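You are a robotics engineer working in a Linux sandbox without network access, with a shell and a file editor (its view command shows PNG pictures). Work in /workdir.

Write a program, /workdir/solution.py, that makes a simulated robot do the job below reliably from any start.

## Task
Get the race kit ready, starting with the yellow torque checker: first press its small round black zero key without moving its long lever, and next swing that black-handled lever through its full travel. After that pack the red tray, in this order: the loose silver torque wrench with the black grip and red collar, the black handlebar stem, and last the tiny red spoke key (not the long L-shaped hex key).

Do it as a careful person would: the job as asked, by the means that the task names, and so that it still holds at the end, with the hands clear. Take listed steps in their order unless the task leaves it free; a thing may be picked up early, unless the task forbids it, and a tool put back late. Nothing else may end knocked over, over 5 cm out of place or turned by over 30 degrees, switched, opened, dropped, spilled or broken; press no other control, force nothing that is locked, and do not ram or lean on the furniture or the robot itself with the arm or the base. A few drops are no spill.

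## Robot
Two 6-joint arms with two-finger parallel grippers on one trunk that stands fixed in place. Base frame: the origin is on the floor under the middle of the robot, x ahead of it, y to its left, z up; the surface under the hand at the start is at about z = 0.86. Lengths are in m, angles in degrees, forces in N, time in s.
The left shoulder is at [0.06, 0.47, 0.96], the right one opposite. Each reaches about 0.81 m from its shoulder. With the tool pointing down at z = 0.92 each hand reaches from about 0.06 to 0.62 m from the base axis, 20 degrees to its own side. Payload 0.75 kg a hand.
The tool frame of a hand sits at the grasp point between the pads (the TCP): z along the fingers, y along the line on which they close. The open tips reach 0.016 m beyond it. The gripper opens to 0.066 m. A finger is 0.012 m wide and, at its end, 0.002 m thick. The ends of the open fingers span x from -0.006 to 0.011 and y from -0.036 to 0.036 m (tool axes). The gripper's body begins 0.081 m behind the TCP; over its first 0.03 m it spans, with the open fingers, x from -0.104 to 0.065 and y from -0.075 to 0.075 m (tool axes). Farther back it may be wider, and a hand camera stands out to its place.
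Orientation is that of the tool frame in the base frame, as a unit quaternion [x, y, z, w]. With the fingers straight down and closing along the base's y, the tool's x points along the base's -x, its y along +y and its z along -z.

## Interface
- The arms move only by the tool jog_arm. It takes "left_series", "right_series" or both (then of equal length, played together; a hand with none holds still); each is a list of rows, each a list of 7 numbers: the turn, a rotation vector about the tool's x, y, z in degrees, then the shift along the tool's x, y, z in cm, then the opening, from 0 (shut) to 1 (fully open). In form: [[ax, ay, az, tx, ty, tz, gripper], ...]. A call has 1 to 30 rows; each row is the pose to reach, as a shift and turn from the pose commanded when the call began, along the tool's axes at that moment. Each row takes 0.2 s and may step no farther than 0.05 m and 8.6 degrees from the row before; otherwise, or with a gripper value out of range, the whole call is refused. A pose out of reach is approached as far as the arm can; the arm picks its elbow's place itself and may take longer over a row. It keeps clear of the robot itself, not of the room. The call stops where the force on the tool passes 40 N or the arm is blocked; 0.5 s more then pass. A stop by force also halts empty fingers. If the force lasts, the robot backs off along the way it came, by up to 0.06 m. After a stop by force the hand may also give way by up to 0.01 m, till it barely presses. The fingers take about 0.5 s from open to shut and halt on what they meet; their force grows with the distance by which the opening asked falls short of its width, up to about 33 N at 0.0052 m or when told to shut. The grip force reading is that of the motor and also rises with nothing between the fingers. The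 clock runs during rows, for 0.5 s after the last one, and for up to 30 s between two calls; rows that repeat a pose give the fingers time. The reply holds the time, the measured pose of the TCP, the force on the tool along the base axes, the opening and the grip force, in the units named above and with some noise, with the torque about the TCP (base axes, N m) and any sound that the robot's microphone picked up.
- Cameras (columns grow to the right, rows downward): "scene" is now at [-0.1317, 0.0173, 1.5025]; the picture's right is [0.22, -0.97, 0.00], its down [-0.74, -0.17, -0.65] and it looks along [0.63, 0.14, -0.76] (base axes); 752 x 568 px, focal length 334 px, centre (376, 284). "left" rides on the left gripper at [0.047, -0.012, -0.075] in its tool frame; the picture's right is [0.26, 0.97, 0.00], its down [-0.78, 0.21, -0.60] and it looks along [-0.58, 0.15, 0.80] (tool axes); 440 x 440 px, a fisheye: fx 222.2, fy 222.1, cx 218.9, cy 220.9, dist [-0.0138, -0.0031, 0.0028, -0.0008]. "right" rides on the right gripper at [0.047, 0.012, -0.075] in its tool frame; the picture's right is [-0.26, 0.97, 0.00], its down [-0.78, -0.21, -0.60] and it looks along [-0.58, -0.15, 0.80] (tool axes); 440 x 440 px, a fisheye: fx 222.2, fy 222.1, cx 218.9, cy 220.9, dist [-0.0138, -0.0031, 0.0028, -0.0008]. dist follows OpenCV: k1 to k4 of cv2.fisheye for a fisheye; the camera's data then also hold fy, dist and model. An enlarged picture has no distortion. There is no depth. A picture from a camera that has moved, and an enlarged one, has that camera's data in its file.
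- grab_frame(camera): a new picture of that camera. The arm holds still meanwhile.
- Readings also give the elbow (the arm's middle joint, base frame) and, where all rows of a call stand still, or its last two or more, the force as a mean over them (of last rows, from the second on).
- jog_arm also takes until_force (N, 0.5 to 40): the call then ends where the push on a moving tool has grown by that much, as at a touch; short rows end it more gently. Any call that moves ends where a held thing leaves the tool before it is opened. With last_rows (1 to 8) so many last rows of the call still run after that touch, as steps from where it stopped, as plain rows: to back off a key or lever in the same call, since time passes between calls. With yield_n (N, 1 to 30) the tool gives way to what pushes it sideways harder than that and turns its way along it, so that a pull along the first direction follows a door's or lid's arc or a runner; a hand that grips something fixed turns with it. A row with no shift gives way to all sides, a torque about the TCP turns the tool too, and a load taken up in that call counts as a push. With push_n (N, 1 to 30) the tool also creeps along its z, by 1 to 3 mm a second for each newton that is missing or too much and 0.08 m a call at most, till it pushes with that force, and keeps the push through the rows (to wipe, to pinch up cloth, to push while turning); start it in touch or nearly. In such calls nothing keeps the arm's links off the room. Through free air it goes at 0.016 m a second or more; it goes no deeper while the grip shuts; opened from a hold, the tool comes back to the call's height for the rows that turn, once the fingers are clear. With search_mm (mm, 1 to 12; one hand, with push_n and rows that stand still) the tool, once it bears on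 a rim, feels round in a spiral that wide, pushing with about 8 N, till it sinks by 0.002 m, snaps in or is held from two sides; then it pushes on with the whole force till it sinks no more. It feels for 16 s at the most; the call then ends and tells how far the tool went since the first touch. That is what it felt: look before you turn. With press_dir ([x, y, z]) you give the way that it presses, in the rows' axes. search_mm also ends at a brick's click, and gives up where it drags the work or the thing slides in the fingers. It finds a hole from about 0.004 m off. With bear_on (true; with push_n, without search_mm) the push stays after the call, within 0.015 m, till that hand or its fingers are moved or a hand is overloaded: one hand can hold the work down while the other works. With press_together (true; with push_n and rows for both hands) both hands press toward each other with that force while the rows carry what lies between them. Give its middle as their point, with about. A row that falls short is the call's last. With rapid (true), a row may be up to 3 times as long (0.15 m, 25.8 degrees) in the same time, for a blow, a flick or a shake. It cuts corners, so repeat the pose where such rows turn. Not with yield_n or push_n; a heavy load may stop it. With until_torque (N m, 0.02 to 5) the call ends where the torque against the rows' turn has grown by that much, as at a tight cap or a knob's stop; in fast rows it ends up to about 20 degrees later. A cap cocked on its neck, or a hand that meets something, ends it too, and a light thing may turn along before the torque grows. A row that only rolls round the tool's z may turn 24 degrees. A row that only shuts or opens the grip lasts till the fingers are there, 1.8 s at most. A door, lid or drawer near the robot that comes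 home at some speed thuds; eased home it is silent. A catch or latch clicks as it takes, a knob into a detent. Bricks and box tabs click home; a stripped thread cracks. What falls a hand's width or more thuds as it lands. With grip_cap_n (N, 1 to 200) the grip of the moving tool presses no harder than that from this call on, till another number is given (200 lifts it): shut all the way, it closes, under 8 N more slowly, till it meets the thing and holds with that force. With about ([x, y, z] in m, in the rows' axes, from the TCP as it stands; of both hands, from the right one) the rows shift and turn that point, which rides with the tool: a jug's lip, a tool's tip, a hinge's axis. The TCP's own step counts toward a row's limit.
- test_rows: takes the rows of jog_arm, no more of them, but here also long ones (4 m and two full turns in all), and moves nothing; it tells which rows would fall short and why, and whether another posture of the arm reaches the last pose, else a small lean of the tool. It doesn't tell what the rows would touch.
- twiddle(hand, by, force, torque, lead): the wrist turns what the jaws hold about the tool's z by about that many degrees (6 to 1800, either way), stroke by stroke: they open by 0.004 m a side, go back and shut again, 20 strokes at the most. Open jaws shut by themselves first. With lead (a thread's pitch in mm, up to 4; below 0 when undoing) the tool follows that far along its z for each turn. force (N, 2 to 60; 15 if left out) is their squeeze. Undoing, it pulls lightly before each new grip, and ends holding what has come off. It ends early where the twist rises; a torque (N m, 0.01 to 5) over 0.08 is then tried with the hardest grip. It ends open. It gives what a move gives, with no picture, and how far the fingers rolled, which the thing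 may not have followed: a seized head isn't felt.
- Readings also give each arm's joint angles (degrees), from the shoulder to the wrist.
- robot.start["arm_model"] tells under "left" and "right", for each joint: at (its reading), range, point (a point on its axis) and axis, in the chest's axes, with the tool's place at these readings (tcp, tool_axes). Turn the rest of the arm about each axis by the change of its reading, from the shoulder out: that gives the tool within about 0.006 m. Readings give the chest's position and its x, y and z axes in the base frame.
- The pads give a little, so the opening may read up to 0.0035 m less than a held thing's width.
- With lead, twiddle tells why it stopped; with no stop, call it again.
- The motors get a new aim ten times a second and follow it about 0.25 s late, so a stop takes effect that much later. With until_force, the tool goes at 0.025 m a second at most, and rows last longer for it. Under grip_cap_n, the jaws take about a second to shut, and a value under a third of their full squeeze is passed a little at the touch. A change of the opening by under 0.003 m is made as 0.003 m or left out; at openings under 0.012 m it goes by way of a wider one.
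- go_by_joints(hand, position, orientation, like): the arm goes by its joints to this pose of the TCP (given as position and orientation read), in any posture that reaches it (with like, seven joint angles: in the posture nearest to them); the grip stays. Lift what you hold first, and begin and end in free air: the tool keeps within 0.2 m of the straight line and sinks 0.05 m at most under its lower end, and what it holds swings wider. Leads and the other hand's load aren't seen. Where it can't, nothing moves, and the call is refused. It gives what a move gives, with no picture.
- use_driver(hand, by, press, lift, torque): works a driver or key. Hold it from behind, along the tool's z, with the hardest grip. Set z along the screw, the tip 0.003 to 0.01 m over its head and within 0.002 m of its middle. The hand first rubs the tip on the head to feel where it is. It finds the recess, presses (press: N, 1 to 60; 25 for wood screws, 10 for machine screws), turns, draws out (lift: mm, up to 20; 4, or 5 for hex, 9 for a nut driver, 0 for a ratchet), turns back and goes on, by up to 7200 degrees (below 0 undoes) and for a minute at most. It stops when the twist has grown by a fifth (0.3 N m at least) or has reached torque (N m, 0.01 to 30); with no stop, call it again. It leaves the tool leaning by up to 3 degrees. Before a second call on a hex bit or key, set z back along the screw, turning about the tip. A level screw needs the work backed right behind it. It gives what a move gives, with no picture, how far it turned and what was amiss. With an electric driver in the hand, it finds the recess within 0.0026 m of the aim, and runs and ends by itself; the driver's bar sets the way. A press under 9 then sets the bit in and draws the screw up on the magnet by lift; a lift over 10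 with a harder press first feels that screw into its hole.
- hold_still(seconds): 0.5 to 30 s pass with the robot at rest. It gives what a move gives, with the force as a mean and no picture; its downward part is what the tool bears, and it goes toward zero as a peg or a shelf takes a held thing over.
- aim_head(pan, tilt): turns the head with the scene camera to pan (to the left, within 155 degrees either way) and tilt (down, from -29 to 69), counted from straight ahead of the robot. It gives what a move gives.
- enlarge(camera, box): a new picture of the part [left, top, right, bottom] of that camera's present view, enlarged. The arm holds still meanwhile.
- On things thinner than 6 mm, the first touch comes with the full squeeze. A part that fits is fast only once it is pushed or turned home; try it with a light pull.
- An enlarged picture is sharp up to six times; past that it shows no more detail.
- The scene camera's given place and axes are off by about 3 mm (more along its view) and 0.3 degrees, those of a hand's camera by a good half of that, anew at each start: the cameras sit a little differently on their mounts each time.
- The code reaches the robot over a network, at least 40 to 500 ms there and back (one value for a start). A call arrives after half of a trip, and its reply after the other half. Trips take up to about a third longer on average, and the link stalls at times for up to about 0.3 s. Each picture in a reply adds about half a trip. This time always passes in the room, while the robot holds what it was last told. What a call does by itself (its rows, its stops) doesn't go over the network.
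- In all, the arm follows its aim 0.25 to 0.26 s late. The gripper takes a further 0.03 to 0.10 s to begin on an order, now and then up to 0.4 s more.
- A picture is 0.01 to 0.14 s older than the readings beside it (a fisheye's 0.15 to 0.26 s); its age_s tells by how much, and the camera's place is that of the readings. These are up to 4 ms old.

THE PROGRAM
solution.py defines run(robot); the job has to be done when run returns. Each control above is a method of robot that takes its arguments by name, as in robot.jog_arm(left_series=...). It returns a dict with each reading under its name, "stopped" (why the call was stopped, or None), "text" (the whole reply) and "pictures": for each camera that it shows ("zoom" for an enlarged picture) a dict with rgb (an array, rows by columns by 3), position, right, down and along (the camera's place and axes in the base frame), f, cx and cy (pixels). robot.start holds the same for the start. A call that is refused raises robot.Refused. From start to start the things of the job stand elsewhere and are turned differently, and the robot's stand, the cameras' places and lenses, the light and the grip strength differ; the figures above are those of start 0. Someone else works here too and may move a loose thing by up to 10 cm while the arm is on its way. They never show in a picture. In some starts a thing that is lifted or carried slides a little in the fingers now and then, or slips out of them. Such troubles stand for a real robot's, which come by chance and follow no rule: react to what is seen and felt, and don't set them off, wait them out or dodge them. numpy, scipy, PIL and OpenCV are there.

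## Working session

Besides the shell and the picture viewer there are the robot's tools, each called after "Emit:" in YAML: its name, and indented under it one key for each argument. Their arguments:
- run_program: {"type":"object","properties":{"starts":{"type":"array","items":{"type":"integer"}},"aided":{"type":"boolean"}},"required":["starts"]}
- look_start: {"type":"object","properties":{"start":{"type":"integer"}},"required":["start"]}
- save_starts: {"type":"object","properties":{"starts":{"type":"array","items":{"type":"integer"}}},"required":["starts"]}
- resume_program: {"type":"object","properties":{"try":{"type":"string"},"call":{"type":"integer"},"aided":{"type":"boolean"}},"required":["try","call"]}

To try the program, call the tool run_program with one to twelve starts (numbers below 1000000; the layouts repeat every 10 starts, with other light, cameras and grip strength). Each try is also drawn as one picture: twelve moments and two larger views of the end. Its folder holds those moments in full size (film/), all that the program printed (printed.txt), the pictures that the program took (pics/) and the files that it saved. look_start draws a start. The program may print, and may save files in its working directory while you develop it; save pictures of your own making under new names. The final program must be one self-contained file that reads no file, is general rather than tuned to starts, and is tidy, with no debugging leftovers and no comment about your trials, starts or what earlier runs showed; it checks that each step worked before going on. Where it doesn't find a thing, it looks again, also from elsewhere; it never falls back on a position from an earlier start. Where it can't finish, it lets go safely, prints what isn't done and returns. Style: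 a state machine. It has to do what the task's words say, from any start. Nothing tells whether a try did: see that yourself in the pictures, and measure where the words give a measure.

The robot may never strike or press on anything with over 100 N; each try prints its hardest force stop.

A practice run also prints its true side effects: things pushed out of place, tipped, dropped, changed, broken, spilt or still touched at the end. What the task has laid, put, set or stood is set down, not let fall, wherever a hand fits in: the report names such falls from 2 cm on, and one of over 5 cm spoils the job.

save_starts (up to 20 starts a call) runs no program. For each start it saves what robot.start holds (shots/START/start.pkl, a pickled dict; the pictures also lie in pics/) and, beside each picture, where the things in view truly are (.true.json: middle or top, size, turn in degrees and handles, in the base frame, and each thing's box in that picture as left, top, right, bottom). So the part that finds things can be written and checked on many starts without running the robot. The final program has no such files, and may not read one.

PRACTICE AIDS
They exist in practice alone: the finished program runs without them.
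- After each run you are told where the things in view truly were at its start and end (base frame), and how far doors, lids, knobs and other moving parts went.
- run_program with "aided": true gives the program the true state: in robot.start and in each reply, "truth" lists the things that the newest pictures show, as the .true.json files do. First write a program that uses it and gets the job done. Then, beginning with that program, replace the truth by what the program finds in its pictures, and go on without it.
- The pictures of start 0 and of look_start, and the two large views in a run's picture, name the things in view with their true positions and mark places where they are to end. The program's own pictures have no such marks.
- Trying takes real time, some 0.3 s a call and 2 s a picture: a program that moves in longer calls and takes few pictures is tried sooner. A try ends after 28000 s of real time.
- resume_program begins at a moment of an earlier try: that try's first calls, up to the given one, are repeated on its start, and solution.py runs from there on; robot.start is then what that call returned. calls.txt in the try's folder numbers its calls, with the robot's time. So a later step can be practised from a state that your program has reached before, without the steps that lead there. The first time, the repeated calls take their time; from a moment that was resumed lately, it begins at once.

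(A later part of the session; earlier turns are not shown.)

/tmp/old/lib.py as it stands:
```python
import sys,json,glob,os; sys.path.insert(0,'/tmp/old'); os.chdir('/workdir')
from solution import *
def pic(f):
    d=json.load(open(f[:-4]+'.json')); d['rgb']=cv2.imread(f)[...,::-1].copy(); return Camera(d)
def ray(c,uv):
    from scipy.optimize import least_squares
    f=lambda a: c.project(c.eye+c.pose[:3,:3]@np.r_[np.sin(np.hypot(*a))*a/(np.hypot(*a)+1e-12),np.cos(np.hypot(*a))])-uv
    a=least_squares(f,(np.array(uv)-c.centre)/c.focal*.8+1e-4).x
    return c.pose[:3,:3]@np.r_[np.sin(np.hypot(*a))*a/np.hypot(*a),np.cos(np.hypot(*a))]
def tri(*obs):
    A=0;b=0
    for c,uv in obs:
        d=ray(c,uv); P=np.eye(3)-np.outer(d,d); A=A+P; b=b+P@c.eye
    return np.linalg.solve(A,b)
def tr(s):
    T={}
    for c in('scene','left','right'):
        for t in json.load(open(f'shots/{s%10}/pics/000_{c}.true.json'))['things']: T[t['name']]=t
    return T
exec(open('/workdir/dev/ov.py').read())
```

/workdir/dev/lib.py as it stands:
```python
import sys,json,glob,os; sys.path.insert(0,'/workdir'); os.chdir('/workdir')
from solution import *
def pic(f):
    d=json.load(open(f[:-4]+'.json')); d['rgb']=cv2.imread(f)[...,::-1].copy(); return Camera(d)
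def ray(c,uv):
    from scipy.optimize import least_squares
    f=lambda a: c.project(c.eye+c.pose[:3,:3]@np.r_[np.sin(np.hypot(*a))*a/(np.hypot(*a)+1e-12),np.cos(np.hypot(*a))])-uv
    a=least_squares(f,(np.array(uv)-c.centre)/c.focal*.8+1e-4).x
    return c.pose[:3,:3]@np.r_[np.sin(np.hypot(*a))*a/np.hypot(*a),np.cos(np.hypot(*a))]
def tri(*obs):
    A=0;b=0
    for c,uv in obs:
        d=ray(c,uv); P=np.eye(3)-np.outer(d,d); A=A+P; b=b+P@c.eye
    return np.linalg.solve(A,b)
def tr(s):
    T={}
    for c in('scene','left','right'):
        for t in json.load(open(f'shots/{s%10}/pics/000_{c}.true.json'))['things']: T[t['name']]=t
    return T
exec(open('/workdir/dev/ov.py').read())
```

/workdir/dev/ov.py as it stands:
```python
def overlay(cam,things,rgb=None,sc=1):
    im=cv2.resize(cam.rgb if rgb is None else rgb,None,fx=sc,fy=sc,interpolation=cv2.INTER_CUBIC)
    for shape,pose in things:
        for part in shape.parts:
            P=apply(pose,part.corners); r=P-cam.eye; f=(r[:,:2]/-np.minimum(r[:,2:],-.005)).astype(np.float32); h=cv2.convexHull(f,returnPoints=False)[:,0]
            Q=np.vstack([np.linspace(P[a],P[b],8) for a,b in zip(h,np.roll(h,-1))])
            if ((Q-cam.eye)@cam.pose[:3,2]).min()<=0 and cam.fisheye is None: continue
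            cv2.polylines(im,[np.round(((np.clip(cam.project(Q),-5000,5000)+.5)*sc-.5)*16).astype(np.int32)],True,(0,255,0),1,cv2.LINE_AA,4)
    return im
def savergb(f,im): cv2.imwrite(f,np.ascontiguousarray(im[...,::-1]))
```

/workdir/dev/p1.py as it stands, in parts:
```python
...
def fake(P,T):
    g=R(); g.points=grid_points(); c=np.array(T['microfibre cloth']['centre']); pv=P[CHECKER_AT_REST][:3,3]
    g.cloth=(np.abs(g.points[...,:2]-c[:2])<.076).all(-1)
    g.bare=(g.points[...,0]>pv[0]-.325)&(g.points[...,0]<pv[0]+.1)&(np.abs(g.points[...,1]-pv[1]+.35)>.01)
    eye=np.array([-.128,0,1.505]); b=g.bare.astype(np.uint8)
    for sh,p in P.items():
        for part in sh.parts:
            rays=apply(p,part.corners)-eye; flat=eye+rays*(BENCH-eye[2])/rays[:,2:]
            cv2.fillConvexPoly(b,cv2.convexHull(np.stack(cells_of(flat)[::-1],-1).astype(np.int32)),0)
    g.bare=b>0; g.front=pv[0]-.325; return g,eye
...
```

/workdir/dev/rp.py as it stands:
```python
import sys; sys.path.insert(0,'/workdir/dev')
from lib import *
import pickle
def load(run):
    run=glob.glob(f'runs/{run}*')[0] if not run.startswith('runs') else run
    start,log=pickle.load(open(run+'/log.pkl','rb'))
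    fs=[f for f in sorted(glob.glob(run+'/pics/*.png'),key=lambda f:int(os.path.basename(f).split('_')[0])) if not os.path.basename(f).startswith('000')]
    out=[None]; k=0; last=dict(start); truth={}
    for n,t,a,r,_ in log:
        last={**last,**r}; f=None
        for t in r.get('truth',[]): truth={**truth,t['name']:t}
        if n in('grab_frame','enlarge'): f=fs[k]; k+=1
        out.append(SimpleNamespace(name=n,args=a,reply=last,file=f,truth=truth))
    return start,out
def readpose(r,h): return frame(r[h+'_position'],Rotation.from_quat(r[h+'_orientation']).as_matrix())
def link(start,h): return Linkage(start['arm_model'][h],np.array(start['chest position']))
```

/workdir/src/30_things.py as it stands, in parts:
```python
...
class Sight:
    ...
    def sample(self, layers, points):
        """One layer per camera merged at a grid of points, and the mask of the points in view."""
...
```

View /workdir/runs/019_start102/film.png

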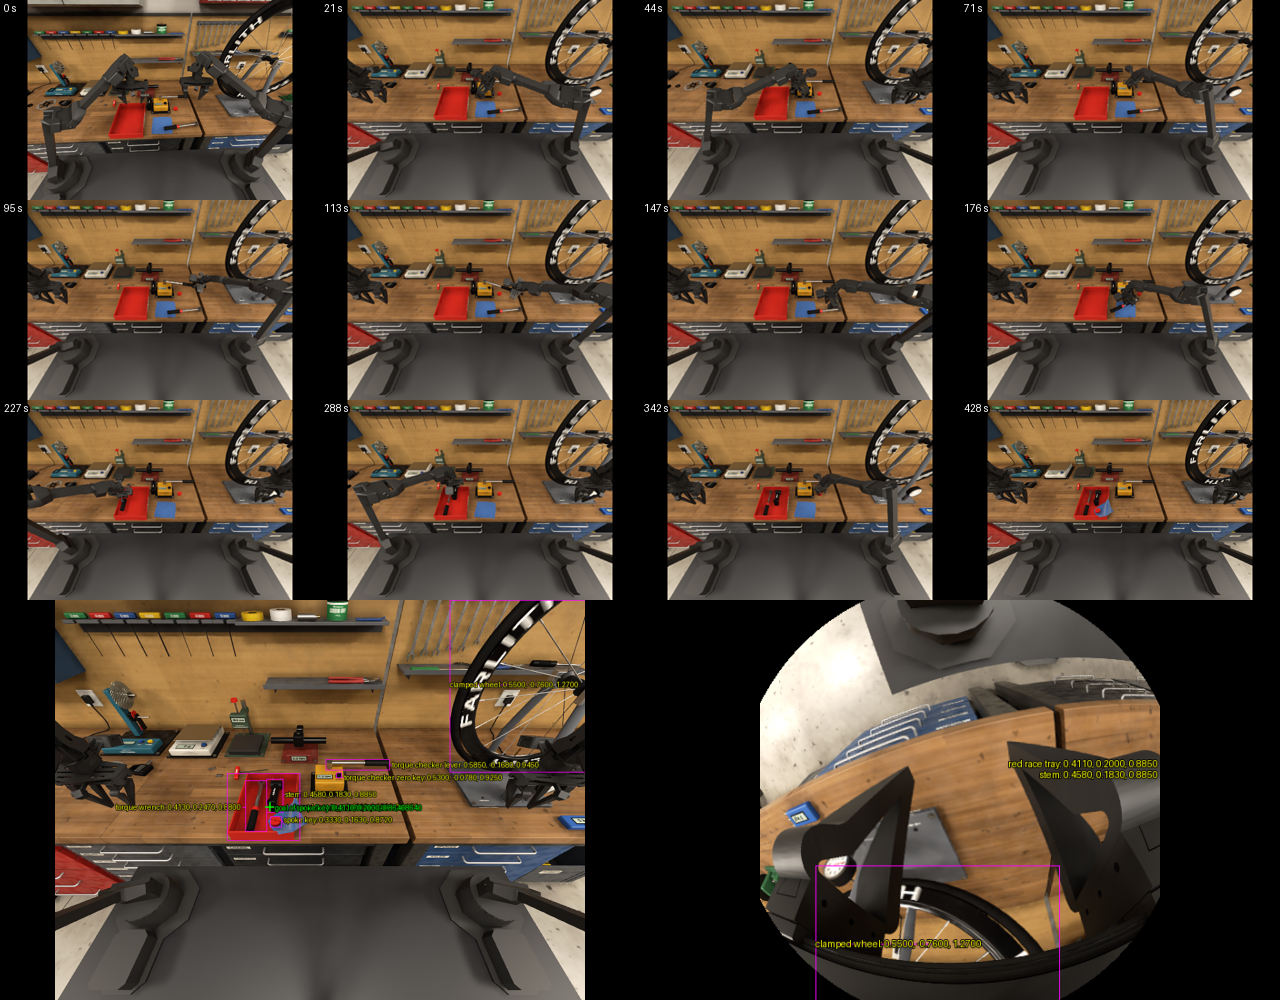

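```bash
cd /workdir; awk '/PLAN spoke key right/,0' runs/019_start102/log.txt | grep -v "park" | sed -n '20,75p' | cut -c1-190 | grep -v "descend.*xx"; cat dev/m2.py
```

```text
#246 look matched shift [-0.1 -0. -0.4] [-0. 0. -0.]
#247 fit spoke key [517.9 -172.8 930.3] yaw 125.9 tilt 0.5 q0.97 v0.87 moved [-1.9 -1.4 1.7] [-0. -0. -0.] 
#247 goal (array([400., 0.]), '135') held [9.8 0. 19.5] true in hand None swivel left 0.0
#248 t350 carry/go r n9 pos [402. 3.8 966.6] err [-0.8 0.9 7.2] lag [-1.3 -1.4 0.5] F [-15. -22.4 -6.7] gap 37.2 spare 40 
#250 look matched shift [-0.4 0.3 0.7] [0.1 -0. 0.]
#251 fit spoke key [399. 1.2 944.9] yaw 135.5 tilt 0.7 q0.96 v0.87 moved [-0.4 -0.5 -0.3] [0. 0. -0.] 
#251 goal (array([400., 0.]), '135') held [10.5 0. 19.6] true in hand None swivel left 0.0
#252 t354 set_down/descend/move r n1 pos [405. 2. 957.4] err [1.7 -1.3 0.8] lag [-0.8 2.3 -1.4] F [6.5 10.1 4.9] gap 37.2 spare 42 
#253 t355 set_down/descend/move r n1 pos [400.9 3.5 943.] err [-2.4 0.2 -4.5] lag [-0.2 0.4 -6.5] F [9.3 12. 4.7] gap 37.2 spare 48 
#254 t356 set_down/descend/move r n1 pos [404.8 2.6 934.5] err [1.5 -0.7 1.6] lag [-1.4 2.2 3.6] F [2.5 4.6 5.8] gap 37.2 spare 50 
#255 t356 set_down/descend/move r n1 pos [402.6 2.9 923.6] err [-0.7 -0.4 -0.9] lag [1. -0.1 2.7] F [3.6 5.4 5.3] gap 37.2 spare 54 
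#256 t357 set_down/descend/move r n1 pos [403.4 2.9 915.1] err [0.1 -0.4 1.5] lag [-1.8 1.8 4.2] F [2.2 5.2 5.9] gap 37.2 spare 56 
#257 t358 set_down/descend/move r n1 pos [403.5 2.1 903.6] err [0.2 -1.2 -1.5] lag [-1.4 0.8 2.7] F [-7. -8.4 0.1] gap 37.2 spare 57 
#258 t359 set_down/descend/move r n1 pos [403.8 3.9 896.3] err [0.5 0.6 2.7] lag [1.8 -0.3 5.4] F [2.9 3.5 5.5] gap 37.2 spare 60 
#259 t360 set_down/descend/move r n1 pos [402.7 4. 889.9] err [-0.6 0.7 -0.8] lag [1.2 0.4 4.6] F [3.1 5. 5.6] gap 37.2 spare 62 
#260 t360 set_down/descend/move r n1 pos [403.2 1.8 884.6] err [-0.2 -1.5 -2.4] lag [-0.5 0.2 2.3] F [-9.2 -11.9 0.1] gap 37.2 spare 63 
#261 t361 set_down/descend/move r n1 pos [403.7 2.9 884.3] err [0.4 -0.4 2.7] lag [-0.6 0.2 5.] F [-8.2 -10.3 4.3] gap 37.2 spare 62 
#262 t362 set_down/descend/move r n1 pos [404.4 4.4 883.7] err [1.1 1.1 2.4] lag [0.1 1.7 7.4] F [-3.7 -5.3 4.7] gap 37.2 spare 62 
#263 t363 set_down/let_go/ease r n1 pos [407.6 2.3 883.8] lag [1.4 -0.5 -7.4] F [13.8 19.2 3.3] gap 37.2 spare 63 
#264 t364 set_down/let_go/grip r n4 pos [405.6 2. 883.6] lag [-0.5 -0.8 -7.6] F [0.1 -0.9 -1.7] gap 52.2 spare 63 
#265 t366 set_down/let_go r n7 pos [401.5 -3.7 962.3] err [1. -0.9 -5.3] lag [0.3 -1.3 -23.8] F [-0.6 -1.3 -9.] gap 52.2 spare 46 
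#269 found checker [588.2 -39.8 860.] yaw -0.0 tilt 0.0 q0.84 v1.00 
#269 found red tray [412. 201. 860.] yaw 0.0 tilt 0.0 q0.84 v1.00 
#269 found wrench [417.8 249. 864.] yaw -0.0 tilt 0.0 q0.75 v0.96 
#269 found stem [461.6 183.5 864.] yaw 0.0 tilt 0.0 q0.82 v1.00 
#269 slit spoke key [406. -1.4 860.] yaw 132.0 tilt 0.0 q0.95 v1.00 
#269 found spoke key [408.1 0. 860.] yaw 132.0 tilt 0.0 q0.99 v1.00 
#269 PLAN spoke key left tray cost 1.6 tilt12 roll0 open 62 spare 51/30 -> 215/186 room 27 goal [332. 169.] 165 tcp [1. -0. 24.]
#270 t379 approach/grip l n4 pos [216.4 503.5 1114.2] lag [-0.9 3. -2.8] F [2. -1.4 1.] gap 62.4 spare 225 
#271 t384 approach/go l n20 pos [396.1 12.8 964.8] err [-0.5 0.1 5.8] lag [-0.3 1.3 2.8] F [-12.6 18.3 -5.3] gap 62.4 spare 49 
#273 look matched shift [0.4 0.3 1.2] [-0. -0. 0.]
#273 fit spoke key [407.1 -1. 860.] yaw 132.0 tilt 0.0 q1.00 v1.00 moved [-1. -1.1 0.] [0. 0. 0.] 
#274 t387 grasp/descend/move l n1 pos [396.1 11.8 959.2] err [-0. 0.7 3.4] lag [-2.4 -1.6 7.7] F [0.9 -2.3 5.6] gap 62.4 spare 49 
#275 t388 grasp/descend/move l n1 pos [397.9 12. 947.1] err [0.8 1.9 -2.1] lag [-0.8 -0.9 7.5] F [-0.8 -0.2 5.5] gap 62.4 spare 50 
#276 t388 grasp/descend/move l n1 pos [397.1 8.3 934.1] err [-1.8 0.1 -3.] lag [0.5 1.2 4.3] F [-8.9 13.1 0.1] gap 62.4 spare 50 
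#277 t389 grasp/descend/move l n1 pos [401.7 6.1 926.9] err [1. 0. 2.9] lag [-1.3 -1.1 7.] F [0.4 -3.3 5.6] gap 62.4 spare 53 
#278 t390 grasp/descend/move l n1 pos [402. 4.5 921.3] err [1. -1.3 -0.2] lag [1. 2.1 2.7] F [-13.4 19.6 -3.1] gap 62.4 spare 52 
#280 look matched shift [0.2 -0.1 -0.2] [0. 0.1 0.]
#280 fit spoke key [407.1 -1.4 860.] yaw 132.0 tilt 0.0 q1.00 v1.00 moved [-1. -1.4 0.] [0. 0. 0.] 
#281 t392 grasp/descend/move l n1 pos [401.3 5.1 910.3] err [-1.2 1.4 -0.9] lag [1.5 0.8 6.] F [-1.3 2.4 3.4] gap 62.4 spare 55 
#282 t393 grasp/descend/move l n1 pos [404.8 3.3 902.2] err [0.8 1.3 2.] lag [-2.4 2.3 3.7] F [-9. 11.7 1.3] gap 62.4 spare 54 
#283 t394 grasp/descend/move l n1 pos [405.1 1.3 891.7] err [-0.1 0.6 -0.6] lag [0.4 4.8 3.] F [-11.6 16.3 0.4] gap 62.4 spare 54 
#284 t395 grasp/descend/move l n1 pos [406.1 -0.7 888.6] err [0.3 -0.9 -0.] lag [1.4 0.4 7.1] F [0.9 -1.8 4.7] gap 62.4 spare 54 
#285 t396 grasp/descend/move l n1 pos [405.2 -0.9 885.8] err [-0.9 -0.6 0.1] lag [0.4 -0.3 7.2] F [1.3 -3.3 7.1] gap 62.4 spare 54 
#286 t396 grasp/descend/move l n1 pos [405.7 -0.4 882.5] err [-0.7 0.2 -1.5] lag [-1.7 -1.2 5.6] F [-3.9 4. 3.6] gap 62.4 spare 54 
#287 t397 grasp/ease l n1 pos [405.6 0.6 881.] lag [-0.2 1.2 -9.] F [9.3 -13.4 1.] gap 62.4 spare 54 
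#288 t399 grasp/grip l n4 pos [405. 1.7 881.] lag [-0.8 2.3 -9.] F [-2.5 3.5 -0.9] gap 27.2 spare 56 
#289 t401 grasp/move l n7 pos [406.2 -2.8 955.3] err [-0.2 -2.2 -3.7] lag [-0.2 -0.9 -22.6] F [-0.7 -1.4 -8.4] gap 27.2 spare 32 
#291 look NO MATCH shift [0. 0. 0.] [0. 0. 0.]
#292 fit red tray [413.3 201. 860.] yaw 0.3 tilt 0.0 q0.94 v0.63 moved [1.3 0. 0.] [0. 0. 0.3] 
#292 fit spoke key [407.1 -3.1 939.3] yaw 132.0 tilt 0.3 q0.99 v0.66 moved [-1.8 2. 2.9] [0. 0. 0.] 
#292 goal (array([332., 169.]), '165') held [2.8 0. 17.9] true in hand None swivel left 0.0
#293 t408 carry/go l n9 pos [329.4 173.1 956.1] err [-1.7 3.8 -0.9] lag [-1.4 -0.1 -6.6] F [9.4 -12.3 0.7] gap 27.2 spare 198 
#295 look NO MATCH shift [0. 0. 0.] [0. 0. 0.]
#296 fit red tray [412. 201.5 860.] yaw 0.0 tilt 0.0 q0.63 v0.50 moved [0. 0.5 0.] [0. 0. 0.] 
#296 fit spoke key [329.5 173.5 938.4] yaw 165.1 tilt 0.3 q0.00 v0.00 moved [-0.4 0.1 0.4] [-0. -0. 0.] 
from rp import *
import sys
ims=[]
for a in sys.argv[1:]:
    run,k=a.split(':'); start,L=load(run); k=int(k)
    while not L[k].file: k-=1
    im=cv2.imread(L[k].file); h=480; im=cv2.resize(im,(int(im.shape[1]*h/im.shape[0]),h),interpolation=cv2.INTER_AREA); cv2.putText(im,a,(5,20),0,.6,(0,255,0),2); ims.append(im)
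n=2 if len(ims)>3 else len(ims); rows=[np.hstack(ims[i:i+n]) for i in range(0,len(ims),n)]; w=max(r.shape[1] for r in rows)
cv2.imwrite('view/m.png',np.vstack([np.pad(r,((0,0),(0,w-r.shape[1]),(0,0))) for r in rows]))
```

```bash
cd /workdir; awk '/PLAN spoke key left/,0' runs/019_start104/log.txt | sed -n '1,32p' | cut -c1-190; cat src/20_camera.py
```

```text
#270 PLAN spoke key left tray cost 1.0 tilt8 roll0 open 62 spare 61/40 -> 247/215 room 27 goal [278. 182.] 61 tcp [0. 0. 24.]
#271 t387 approach/grip l n4 pos [218.8 501.3 1119.8] lag [-1.2 1.7 -2.] F [-0.5 2. -3.] gap 61.5 spare 214 
#272 t393 approach/go l n20 pos [355.5 8.3 964.1] err [0.5 0.2 5.5] lag [-0.6 2.5 2.3] F [-11.9 20.7 -4.3] gap 61.5 spare 52 
#274 look matched shift [0.6 -0.8 -0.4] [-0. -0.1 0.1]
#274 fit spoke key [359.8 -2.4 860.] yaw 30.0 tilt 0.0 q0.94 v1.00 moved [-0.6 -1.4 0.] [0. 0. 0.] 
#275 t396 grasp/descend/move l n1 pos [355.8 7.3 955.6] err [1. 1.1 1.8] lag [-0.9 -1. 8.3] F [1.3 -4.8 6.7] gap 61.5 spare 53 
#276 t396 grasp/descend/move l n1 pos [354.4 5. 945.9] err [-0.9 -0.2 0.2] lag [1.2 0.5 8.4] F [2.3 -2.9 6.4] gap 61.5 spare 54 
#277 t397 grasp/descend/move l n1 pos [356.9 4. 936.2] err [0.9 0. 0.3] lag [-0.7 -1.4 8.6] F [2.3 -3.8 6.4] gap 61.5 spare 56 
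#278 t398 grasp/descend/move l n1 pos [355.6 3.1 925.7] err [-1.2 0.3 -0.4] lag [1.2 0.5 8.2] F [1.9 -3.3 6.4] gap 61.5 spare 60 
#279 t399 grasp/descend/move l n1 pos [357.3 1.8 920.5] err [0.2 -0.4 -0.6] lag [-2. 1.5 3.5] F [-5.5 8.8 0.3] gap 61.5 spare 58 
#281 look matched shift [0.2 -0.1 0.2] [0. 0. 0.]
#281 fit spoke key [359.6 -2.1 860.] yaw 30.0 tilt 0.0 q0.94 v1.00 moved [-0.7 -1.1 0.] [0. 0. 0.] 
#282 t401 grasp/descend/move l n1 pos [358.1 1.9 911.5] err [0.4 0.6 0.8] lag [0.6 -0.9 8.3] F [2.2 -4.5 7.] gap 61.5 spare 61 
#283 t402 grasp/descend/move l n1 pos [358.1 0.7 901.4] err [-0.2 0.6 -0.1] lag [1.7 0.2 8.2] F [3. -3.5 5.8] gap 61.5 spare 63 
#284 t403 grasp/descend/move l n1 pos [358.5 -1.1 890.7] err [-0.6 -0. -0.7] lag [1.2 0. 7.4] F [0.4 0.3 5.8] gap 61.5 spare 63 
#285 t404 grasp/descend/move l n1 pos [358.5 -1.1 886.1] err [-0.8 0.4 -1.6] lag [0.3 0.3 5.8] F [-2.2 6.1 4.1] gap 61.5 spare 63 
#286 t405 grasp/descend/move l n1 pos [360. -3.2 885.1] err [0.4 -1.2 1.5] lag [1. -0.8 7.2] F [1.5 -4.7 6.9] gap 61.5 spare 64 
#287 t405 grasp/ease l n1 pos [360. -3.2 884.9] lag [-0.4 0.9 -6.4] F [5.5 -8.2 0.] gap 61.5 spare 64 
#288 t412 grasp/grip l n4 pos [360. -3.5 886.2] lag [-0.4 0.6 -5.1] F [4.1 -4.6 1.3] gap 39.0 spare 63 
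#289 t414 grasp/move l n7 pos [360.9 -1.7 953.4] err [1.3 0.4 -5.2] lag [-1.2 1.2 -22.2] F [-0.8 0.4 -9.] gap 0.0 spare 43 
PRINT grasp: the spoke key is not in the fingers
#290 t414 recover/let_go/ease l n1 pos [360.8 -1.9 955.5] lag [-0.5 0.7 -4.] F [-0.7 1.6 0.3] gap 0.0 spare 43 
#291 t416 recover/let_go/grip l n4 pos [360.8 -1.9 955.6] lag [-0.5 0.7 -3.9] F [0.2 0.7 0.3] gap 10.0 spare 42 
#292 t418 recover/let_go l n7 pos [359.8 0.6 1042.1] err [0.8 -0.4 1.7] lag [-2.1 1.2 2.6] F [-16.8 25.8 -13.2] gap 10.0 spare 11 
#293 t424 survey/park/go l n20 pos [219. 501.5 1111.9] err [-1. 1.5 -8.1] lag [1.8 2.7 -2.1] F [9.6 1. 7.6] gap 10.0 spare 219 
#294 t424 survey/park/go/rise/move l n1 pos [219.6 502. 1117.3] err [0.6 0.5 -2.7] lag [-4. 1.9 -3.2] F [-6.2 -1.1 -11.5] gap 10.0 spare 213 
#297 found checker [536.6 -37.8 860.] yaw -0.1 tilt 0.0 q0.82 v1.00 
#297 found red tray [358. 199.3 860.] yaw 1.0 tilt 0.0 q0.82 v1.00 
#297 found wrench [363.9 238.2 864.] yaw 177.3 tilt 0.0 q0.80 v0.98 
#297 found stem [405.7 166.6 864.] yaw 2.3 tilt 0.0 q0.81 v1.00 
#297 slit spoke key [534.7 374.7 860.] yaw 0.0 tilt 0.0 q0.00 v1.00 
#297 slit spoke key [383.7 222.9 864.] yaw 78.0 tilt 0.0 q0.17 v1.00 


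# ---------------------------------------------------------------- pictures and the bench map

GRID_ORIGIN = np.array([0.12, -0.62])
GRID_SIZE = (700, 1240)
CELL = 0.001


class Camera:
    """A picture together with the lens and the pose it was taken from."""

    def __init__(self, picture):
        self.rgb = picture["rgb"]
        u, _, vt = np.linalg.svd(np.array([picture["right"], picture["down"], picture["along"]], float).T)
        self.pose = frame(picture["position"], u @ vt)
        self.focal = np.array([picture["f"], picture.get("fy", picture["f"])])
        self.centre = np.array([picture["cx"], picture["cy"]])
        self.fisheye = picture["dist"] if picture.get("model") == "fisheye" else None

    @property
    def eye(self):
        return self.pose[:3, 3]

    def project(self, points):
        local = (np.asarray(points, float) - self.eye) @ self.pose[:3, :3]
        if self.fisheye is None:
            scale = 1 / np.maximum(local[..., 2], 1e-6)
        else:
            aside = np.maximum(np.hypot(local[..., 0], local[..., 1]), 1e-9)
            angle = np.arctan2(aside, local[..., 2])
            scale = angle * np.polyval(np.r_[self.fisheye[::-1], 1], angle * angle) / aside
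        return local[..., :2] * scale[..., None] * self.focal + self.centre

    def sample(self, layers, points):
        """The values of picture-sized layers where a grid of points appears."""
        pixels = np.clip(self.project(points), -9, 9999).astype(np.float32)
        return [cv2.remap(layer, pixels, None, cv2.INTER_LINEAR) for layer in layers]


def grid_points(rows=slice(None), columns=slice(None)):
    x, y = (GRID_ORIGIN[k] + CELL * np.arange(GRID_SIZE[k])[part] for k, part in enumerate((rows, columns)))
    return np.stack(np.broadcast_arrays(x[:, None], y[None, :], BENCH), -1)


def blur(layer, sigma):
    return cv2.GaussianBlur(layer, (0, 0), sigma)


def square(size):
    return np.ones((size, size), np.uint8)


def tints(rgb):
    """Log ratios of red to green and of green to blue, and log brightness."""
    level = np.log(blur(rgb.astype(np.float32), 0.8) + 6)
    return level[..., 0] - level[..., 1], level[..., 1] - level[..., 2], level.mean(-1)


def flat_layers(rgb):
    """Log brightness of a picture and its masks of bare wood and of cloth."""
    warm, yellow, light = tints(rgb)
    wood = (warm > 0.17) & (warm < 0.56) & (yellow > 0.22) & (yellow < 0.78)
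    lit = wood & (light > 3.9)
    wood &= light > (np.median(light[lit]) if lit.any() else 4.6) - 0.75
    cloth = (warm < -0.2) & (yellow < -0.2) & (light > 3.6)
    masks = [cv2.erode(cv2.morphologyEx(m.astype(np.uint8), cv2.MORPH_CLOSE, square(3)), square(3))
             for m in (wood, cloth)]
    return [np.log(rgb.astype(np.float32) @ np.float32([0.35, 0.45, 0.2]) + 6)] + [m.astype(np.float32) for m in masks]


def grain(light, masks):
    """The fine texture inside each mask at unit contrast, and how far it can be trusted."""
    texture, trust = np.zeros_like(light), np.zeros_like(light)
    for mask in masks:
        mask = cv2.erode(mask.astype(np.uint8), square(3)).astype(np.float32)
        if mask.sum() < 200:
            continue

        def mean(layer, sigma):
            return blur(layer * mask, sigma) / (blur(mask, sigma) + 1e-4)

        fine = mean(light, 1.3) - mean(light, 5)
        fine -= mean(fine, 5)
        contrast = np.sqrt(mean(np.minimum(fine * fine, 0.04 ** 2), 12) + 0.003 ** 2)
        weight = np.clip((blur(mask, 2.5) - 0.55) / 0.35, 0, 1) * mask
        texture += 2.5 * np.tanh(fine / contrast / 2.5) * weight
        trust += weight
    return texture, trust


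def drift(points, eye, pivot):
    """How many cells the bench points seen by a camera move per unit nudge of it about a pivot."""
    rays = points - eye
    flat = np.zeros(points.shape[:-1] + (2, 3))
    flat[..., 0, 0] = flat[..., 1, 1] = 1
    flat[..., 2] = -rays[..., :2] / rays[..., 2:]
    return np.concatenate([flat, np.cross((points - pivot)[..., None, :], flat)], -1) / CELL


class GrainMap:
    """The grain of the bench top as the head camera sees it. Matching a hand camera's picture
    against it tells where that hand truly is, in the same frame as the things on the bench."""

    PATCH = 32

    def __init__(self, cameras):
        self.points = grid_points()
        layers = [flat_layers(camera.rgb) for camera in cameras]
        cloth = sum(c.sample(each[2:], self.points)[0] for c, each in zip(cameras, layers)) > 0.5
        self.cloth = cv2.dilate(cloth.astype(np.uint8), square(7)) > 0
        self.points[..., 2] += 0.002 * self.cloth
        self.bare = self.cloth.copy()
        self.texture, self.trust = np.zeros((2,) + GRID_SIZE, np.float32)
        for camera, each in zip(cameras, layers):
            light, wood, cloth = camera.sample(each, self.points)
            texture, trust = grain(light, [wood > 0.95, cloth > 0.95])
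            self.bare |= wood > 0.5
            better = trust > self.trust + 0.05
            self.texture[better], self.trust[better] = texture[better], trust[better]
        self.front = GRID_ORIGIN[0] + CELL * np.argmax(self.bare[:, 320:920].mean(1) > 0.4)

    def locate(self, camera, tool, free, spread):
        """Refine a guess of the tool pose that a hand camera rides on, given the guess's standard
        deviations. Returns the pose and the information matrix of the match, or None."""
        mount, guess = inverse(tool) @ camera.pose, tool
        light, wood, cloth = flat_layers(camera.rgb)
        layers = [light, wood * free, cloth * free]
        half = int(min(0.3, 0.1 + camera.eye[2] - BENCH) / CELL)
        middle = ((camera.eye[:2] - GRID_ORIGIN) / CELL).astype(int)
        window = tuple(slice(max(m - half, 0), min(m + half, size)) for m, size in zip(middle, GRID_SIZE))
        points, known, known_trust = self.points[window], self.texture[window], self.trust[window]

        def seen_from(pose):
            camera.pose = pose @ mount
            light, wood, cloth = camera.sample(layers, points)
            sharp = ((points - camera.eye) ** 2).sum(-1) / (camera.eye[2] - BENCH) / camera.focal[0] < 0.0028
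            return grain(light, [(wood > 0.95) & sharp, (cloth > 0.95) & sharp])

        for share, reach, draws in ((1.0, 45, 60000), (0.3, 12, 3000)) if spread[3] > rad(1) else ((1.0, 15, 6000),):
            change = self._search(*seen_from(tool), window, camera.eye, tool[:3, 3], spread * share, reach, draws)
            if change is None:
                return None
            tool = nudged(tool, change)
        for _ in range(6):
            texture, trust = seen_from(tool)
            used = (trust > 0.8) & (known_trust > 0.8)
            used[::2] = used[:, ::2] = False
            if used.sum() < 1000:
                return None
            down, across = np.gradient((texture + known) / 2)
            flow = drift(points[used], camera.eye, tool[:3, 3])
            slopes = down[used, None] * flow[:, 0] + across[used, None] * flow[:, 1]
            misfit = (texture - known)[used]
            likeness = blur(texture * known, 8) / (np.sqrt(blur(texture ** 2, 8) * blur(known ** 2, 8)) + 1e-3)
            weighted = slopes * (np.clip(likeness[used], 0.05, 1) ** 2 / (1 + misfit ** 2) / 10)[:, None]
            information = weighted.T @ slopes
            tool = nudged(tool, 1.3 * np.linalg.solve(information + np.diag(1 / spread ** 2),
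                                                      weighted.T @ misfit - offset(guess, tool) / spread ** 2))
        if np.corrcoef(texture[used], known[used])[0, 1] < 0.55:
            return None
        return tool, information

    def _search(self, texture, trust, window, eye, pivot, spread, reach, draws):
        """The nudge that best suits the correlation surfaces of all patches at once."""
        size, known, points = self.PATCH, np.pad(self.texture, reach), self.points[window]
        surfaces, middles = [], []
        for i in range(0, texture.shape[0] - size, size):
            for j in range(0, texture.shape[1] - size, size):
                patch = np.s_[i:i + size, j:j + size]
                if trust[patch].mean() > 0.25:
                    around = known[window[0].start + i:, window[1].start + j:][:size + 2 * reach, :size + 2 * reach]
                    surfaces.append(np.pad(cv2.matchTemplate(around, texture[patch], cv2.TM_CCORR), 1))
                    middles.append(np.tensordot(trust[patch], points[patch], 2) / trust[patch].sum())
        if len(surfaces) < 4:
            return None
        flow = drift(np.array(middles), eye, pivot).reshape(-1, 6).astype(np.float32)
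        broad = np.array([cv2.dilate(s, np.ones((3, 5), np.uint8)) for s in surfaces])
        width = 2 * reach + 3
        first = np.arange(len(surfaces)) * width * width

        def score(changes, stack):
            cells = np.clip((changes.astype(np.float32) @ flow.T + reach + 1.5).astype(np.int32), 0, width - 1)
            return (stack.ravel()[first + cells[:, 0::2] * width + cells[:, 1::2]].sum(1)
                    - 30 * ((changes / spread) ** 2).sum(1))

        random = np.random.default_rng(0)
        changes = random.standard_normal((draws, 6)) * spread
        changes = changes[np.argsort(-score(changes, broad))[:150]]
        stride = np.linalg.cholesky(np.linalg.inv(flow.T @ flow / len(surfaces) / 9 + np.diag(1 / spread ** 2)))
        for k, scale in enumerate((1, 1, 0.7, 0.7, 0.5, 0.5, 0.3, 0.3, 0.2)):
            tries = changes[:, None] + scale * random.standard_normal((len(changes), 30, 6)) @ stride.T
            tries[:, 0] = changes
            scores = score(tries.reshape(-1, 6), broad if k < 3 else np.array(surfaces)).reshape(-1, 30)
            changes = tries[np.arange(len(changes)), scores.argmax(1)]
        return changes[scores.max(1).argmax()]
```

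```bash
cd /workdir/dev; python3 m2.py 019_start104:281 019_start104:295 019_start104:305 019_start104:321; cat rp.py
```

```text
import sys; sys.path.insert(0,'/workdir/dev')
from lib import *
import pickle
def load(run):
    run=glob.glob(f'runs/{run}*')[0] if not run.startswith('runs') else run
    start,log=pickle.load(open(run+'/log.pkl','rb'))
    fs=[f for f in sorted(glob.glob(run+'/pics/*.png'),key=lambda f:int(os.path.basename(f).split('_')[0])) if not os.path.basename(f).startswith('000')]
    out=[None]; k=0; last=dict(start); truth={}
    for n,t,a,r,_ in log:
        last={**last,**r}; f=None
        for t in r.get('truth',[]): truth={**truth,t['name']:t}
        if n in('grab_frame','enlarge'): f=fs[k]; k+=1
        out.append(SimpleNamespace(name=n,args=a,reply=last,file=f,truth=truth))
    return start,out
def readpose(r,h): return frame(r[h+'_position'],Rotation.from_quat(r[h+'_orientation']).as_matrix())
def link(start,h): return Linkage(start['arm_model'][h],np.array(start['chest position']))
```

View /workdir/dev/view/m.png

```text
The path /workdir/dev/view/m.png does not exist. Please provide a valid path.
```

```bash
cd /workdir; ls -la view | tail -3; cat dev/lib.py | head -20
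```

```text
-rw-r--r-- 1 agent agent 2390656 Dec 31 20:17 scenes0.png
-rw-r--r-- 1 agent agent 2454216 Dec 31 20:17 scenes1.png
-rw-r--r-- 1 agent agent 1200253 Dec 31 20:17 scenes2.png
import sys,json,glob,os; sys.path.insert(0,'/workdir'); os.chdir('/workdir')
from solution import *
def pic(f):
    d=json.load(open(f[:-4]+'.json')); d['rgb']=cv2.imread(f)[...,::-1].copy(); return Camera(d)
def ray(c,uv):
    from scipy.optimize import least_squares
    f=lambda a: c.project(c.eye+c.pose[:3,:3]@np.r_[np.sin(np.hypot(*a))*a/(np.hypot(*a)+1e-12),np.cos(np.hypot(*a))])-uv
    a=least_squares(f,(np.array(uv)-c.centre)/c.focal*.8+1e-4).x
    return c.pose[:3,:3]@np.r_[np.sin(np.hypot(*a))*a/np.hypot(*a),np.cos(np.hypot(*a))]
def tri(*obs):
    A=0;b=0
    for c,uv in obs:
        d=ray(c,uv); P=np.eye(3)-np.outer(d,d); A=A+P; b=b+P@c.eye
    return np.linalg.solve(A,b)
def tr(s):
    T={}
    for c in('scene','left','right'):
        for t in json.load(open(f'shots/{s%10}/pics/000_{c}.true.json'))['things']: T[t['name']]=t
    return T
exec(open('/workdir/dev/ov.py').read())
```

View /workdir/view/m.png

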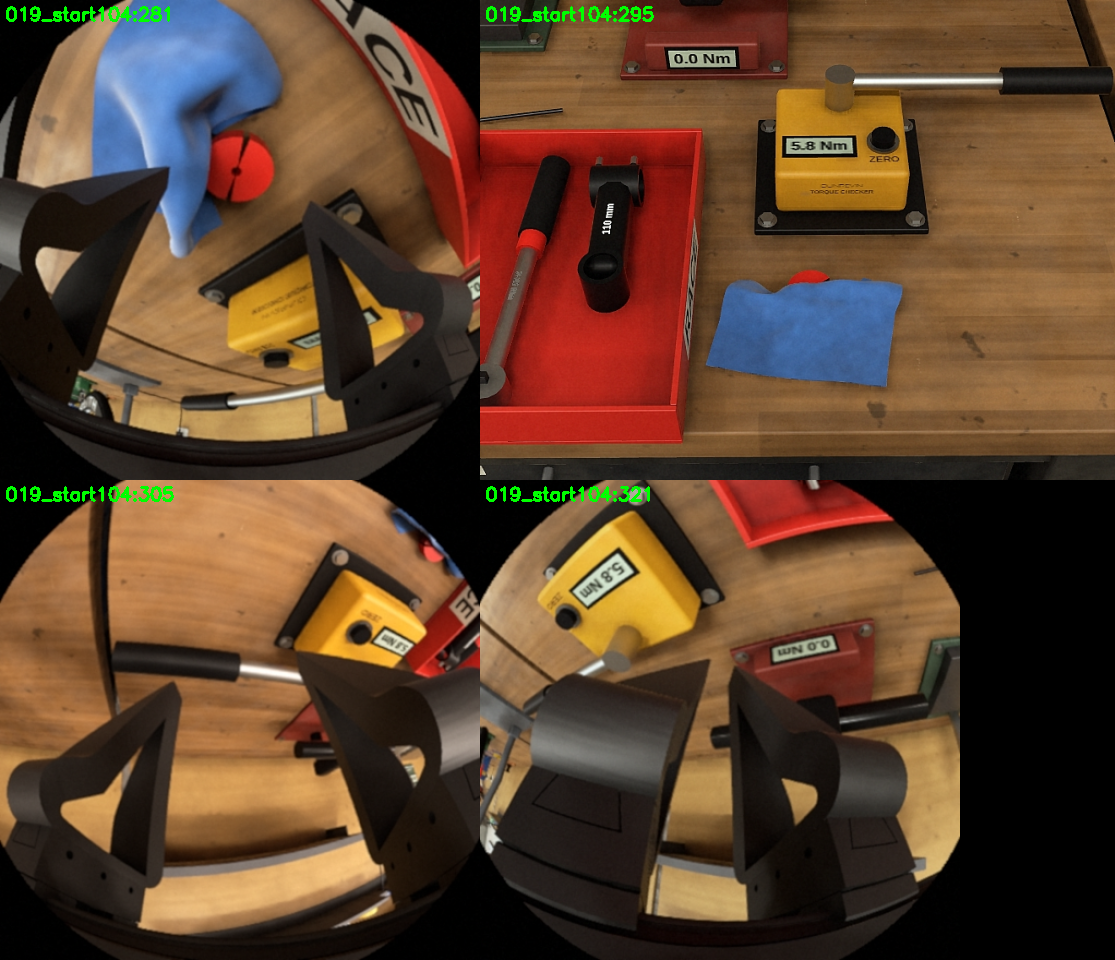

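```bash
cd /workdir/dev; cat > c1.py <<'E'
from rp import *
runs=sorted(glob.glob('runs/01[12349]_*')+glob.glob('runs/015_*')+glob.glob('runs/018_*'))
ims=[]
for run in runs:
    start,L=load(run)
    ks=[k for k in range(1,len(L)-2) if all(L[k+i].name=='enlarge' for i in range(3)) and L[k-1] is not None and L[k-1].name!='enlarge']
    c=pic(L[ks[-1]].file); n=int(run.split('start')[1])%10; o=np.array(tr(n)['microfibre cloth']['centre'][:2])
    x,y=np.mgrid[.13:-.13:-.002,.13:-.13:-.002]; P=np.stack([x+o[0],y+o[1],0*x+.862],-1)
    im=c.sample([c.rgb],P)[0][...,::-1].copy(); cv2.putText(im,run[6:].replace('_start',':'),(2,12),0,.42,(0,255,0),1); ims.append(im)
while len(ims)%10: ims.append(0*ims[0])
cv2.imwrite('view/m.png',np.vstack([np.hstack(ims[i:i+10]) for i in range(0,len(ims),10)]))
E
python3 c1.py
```

```text
(no output)
```

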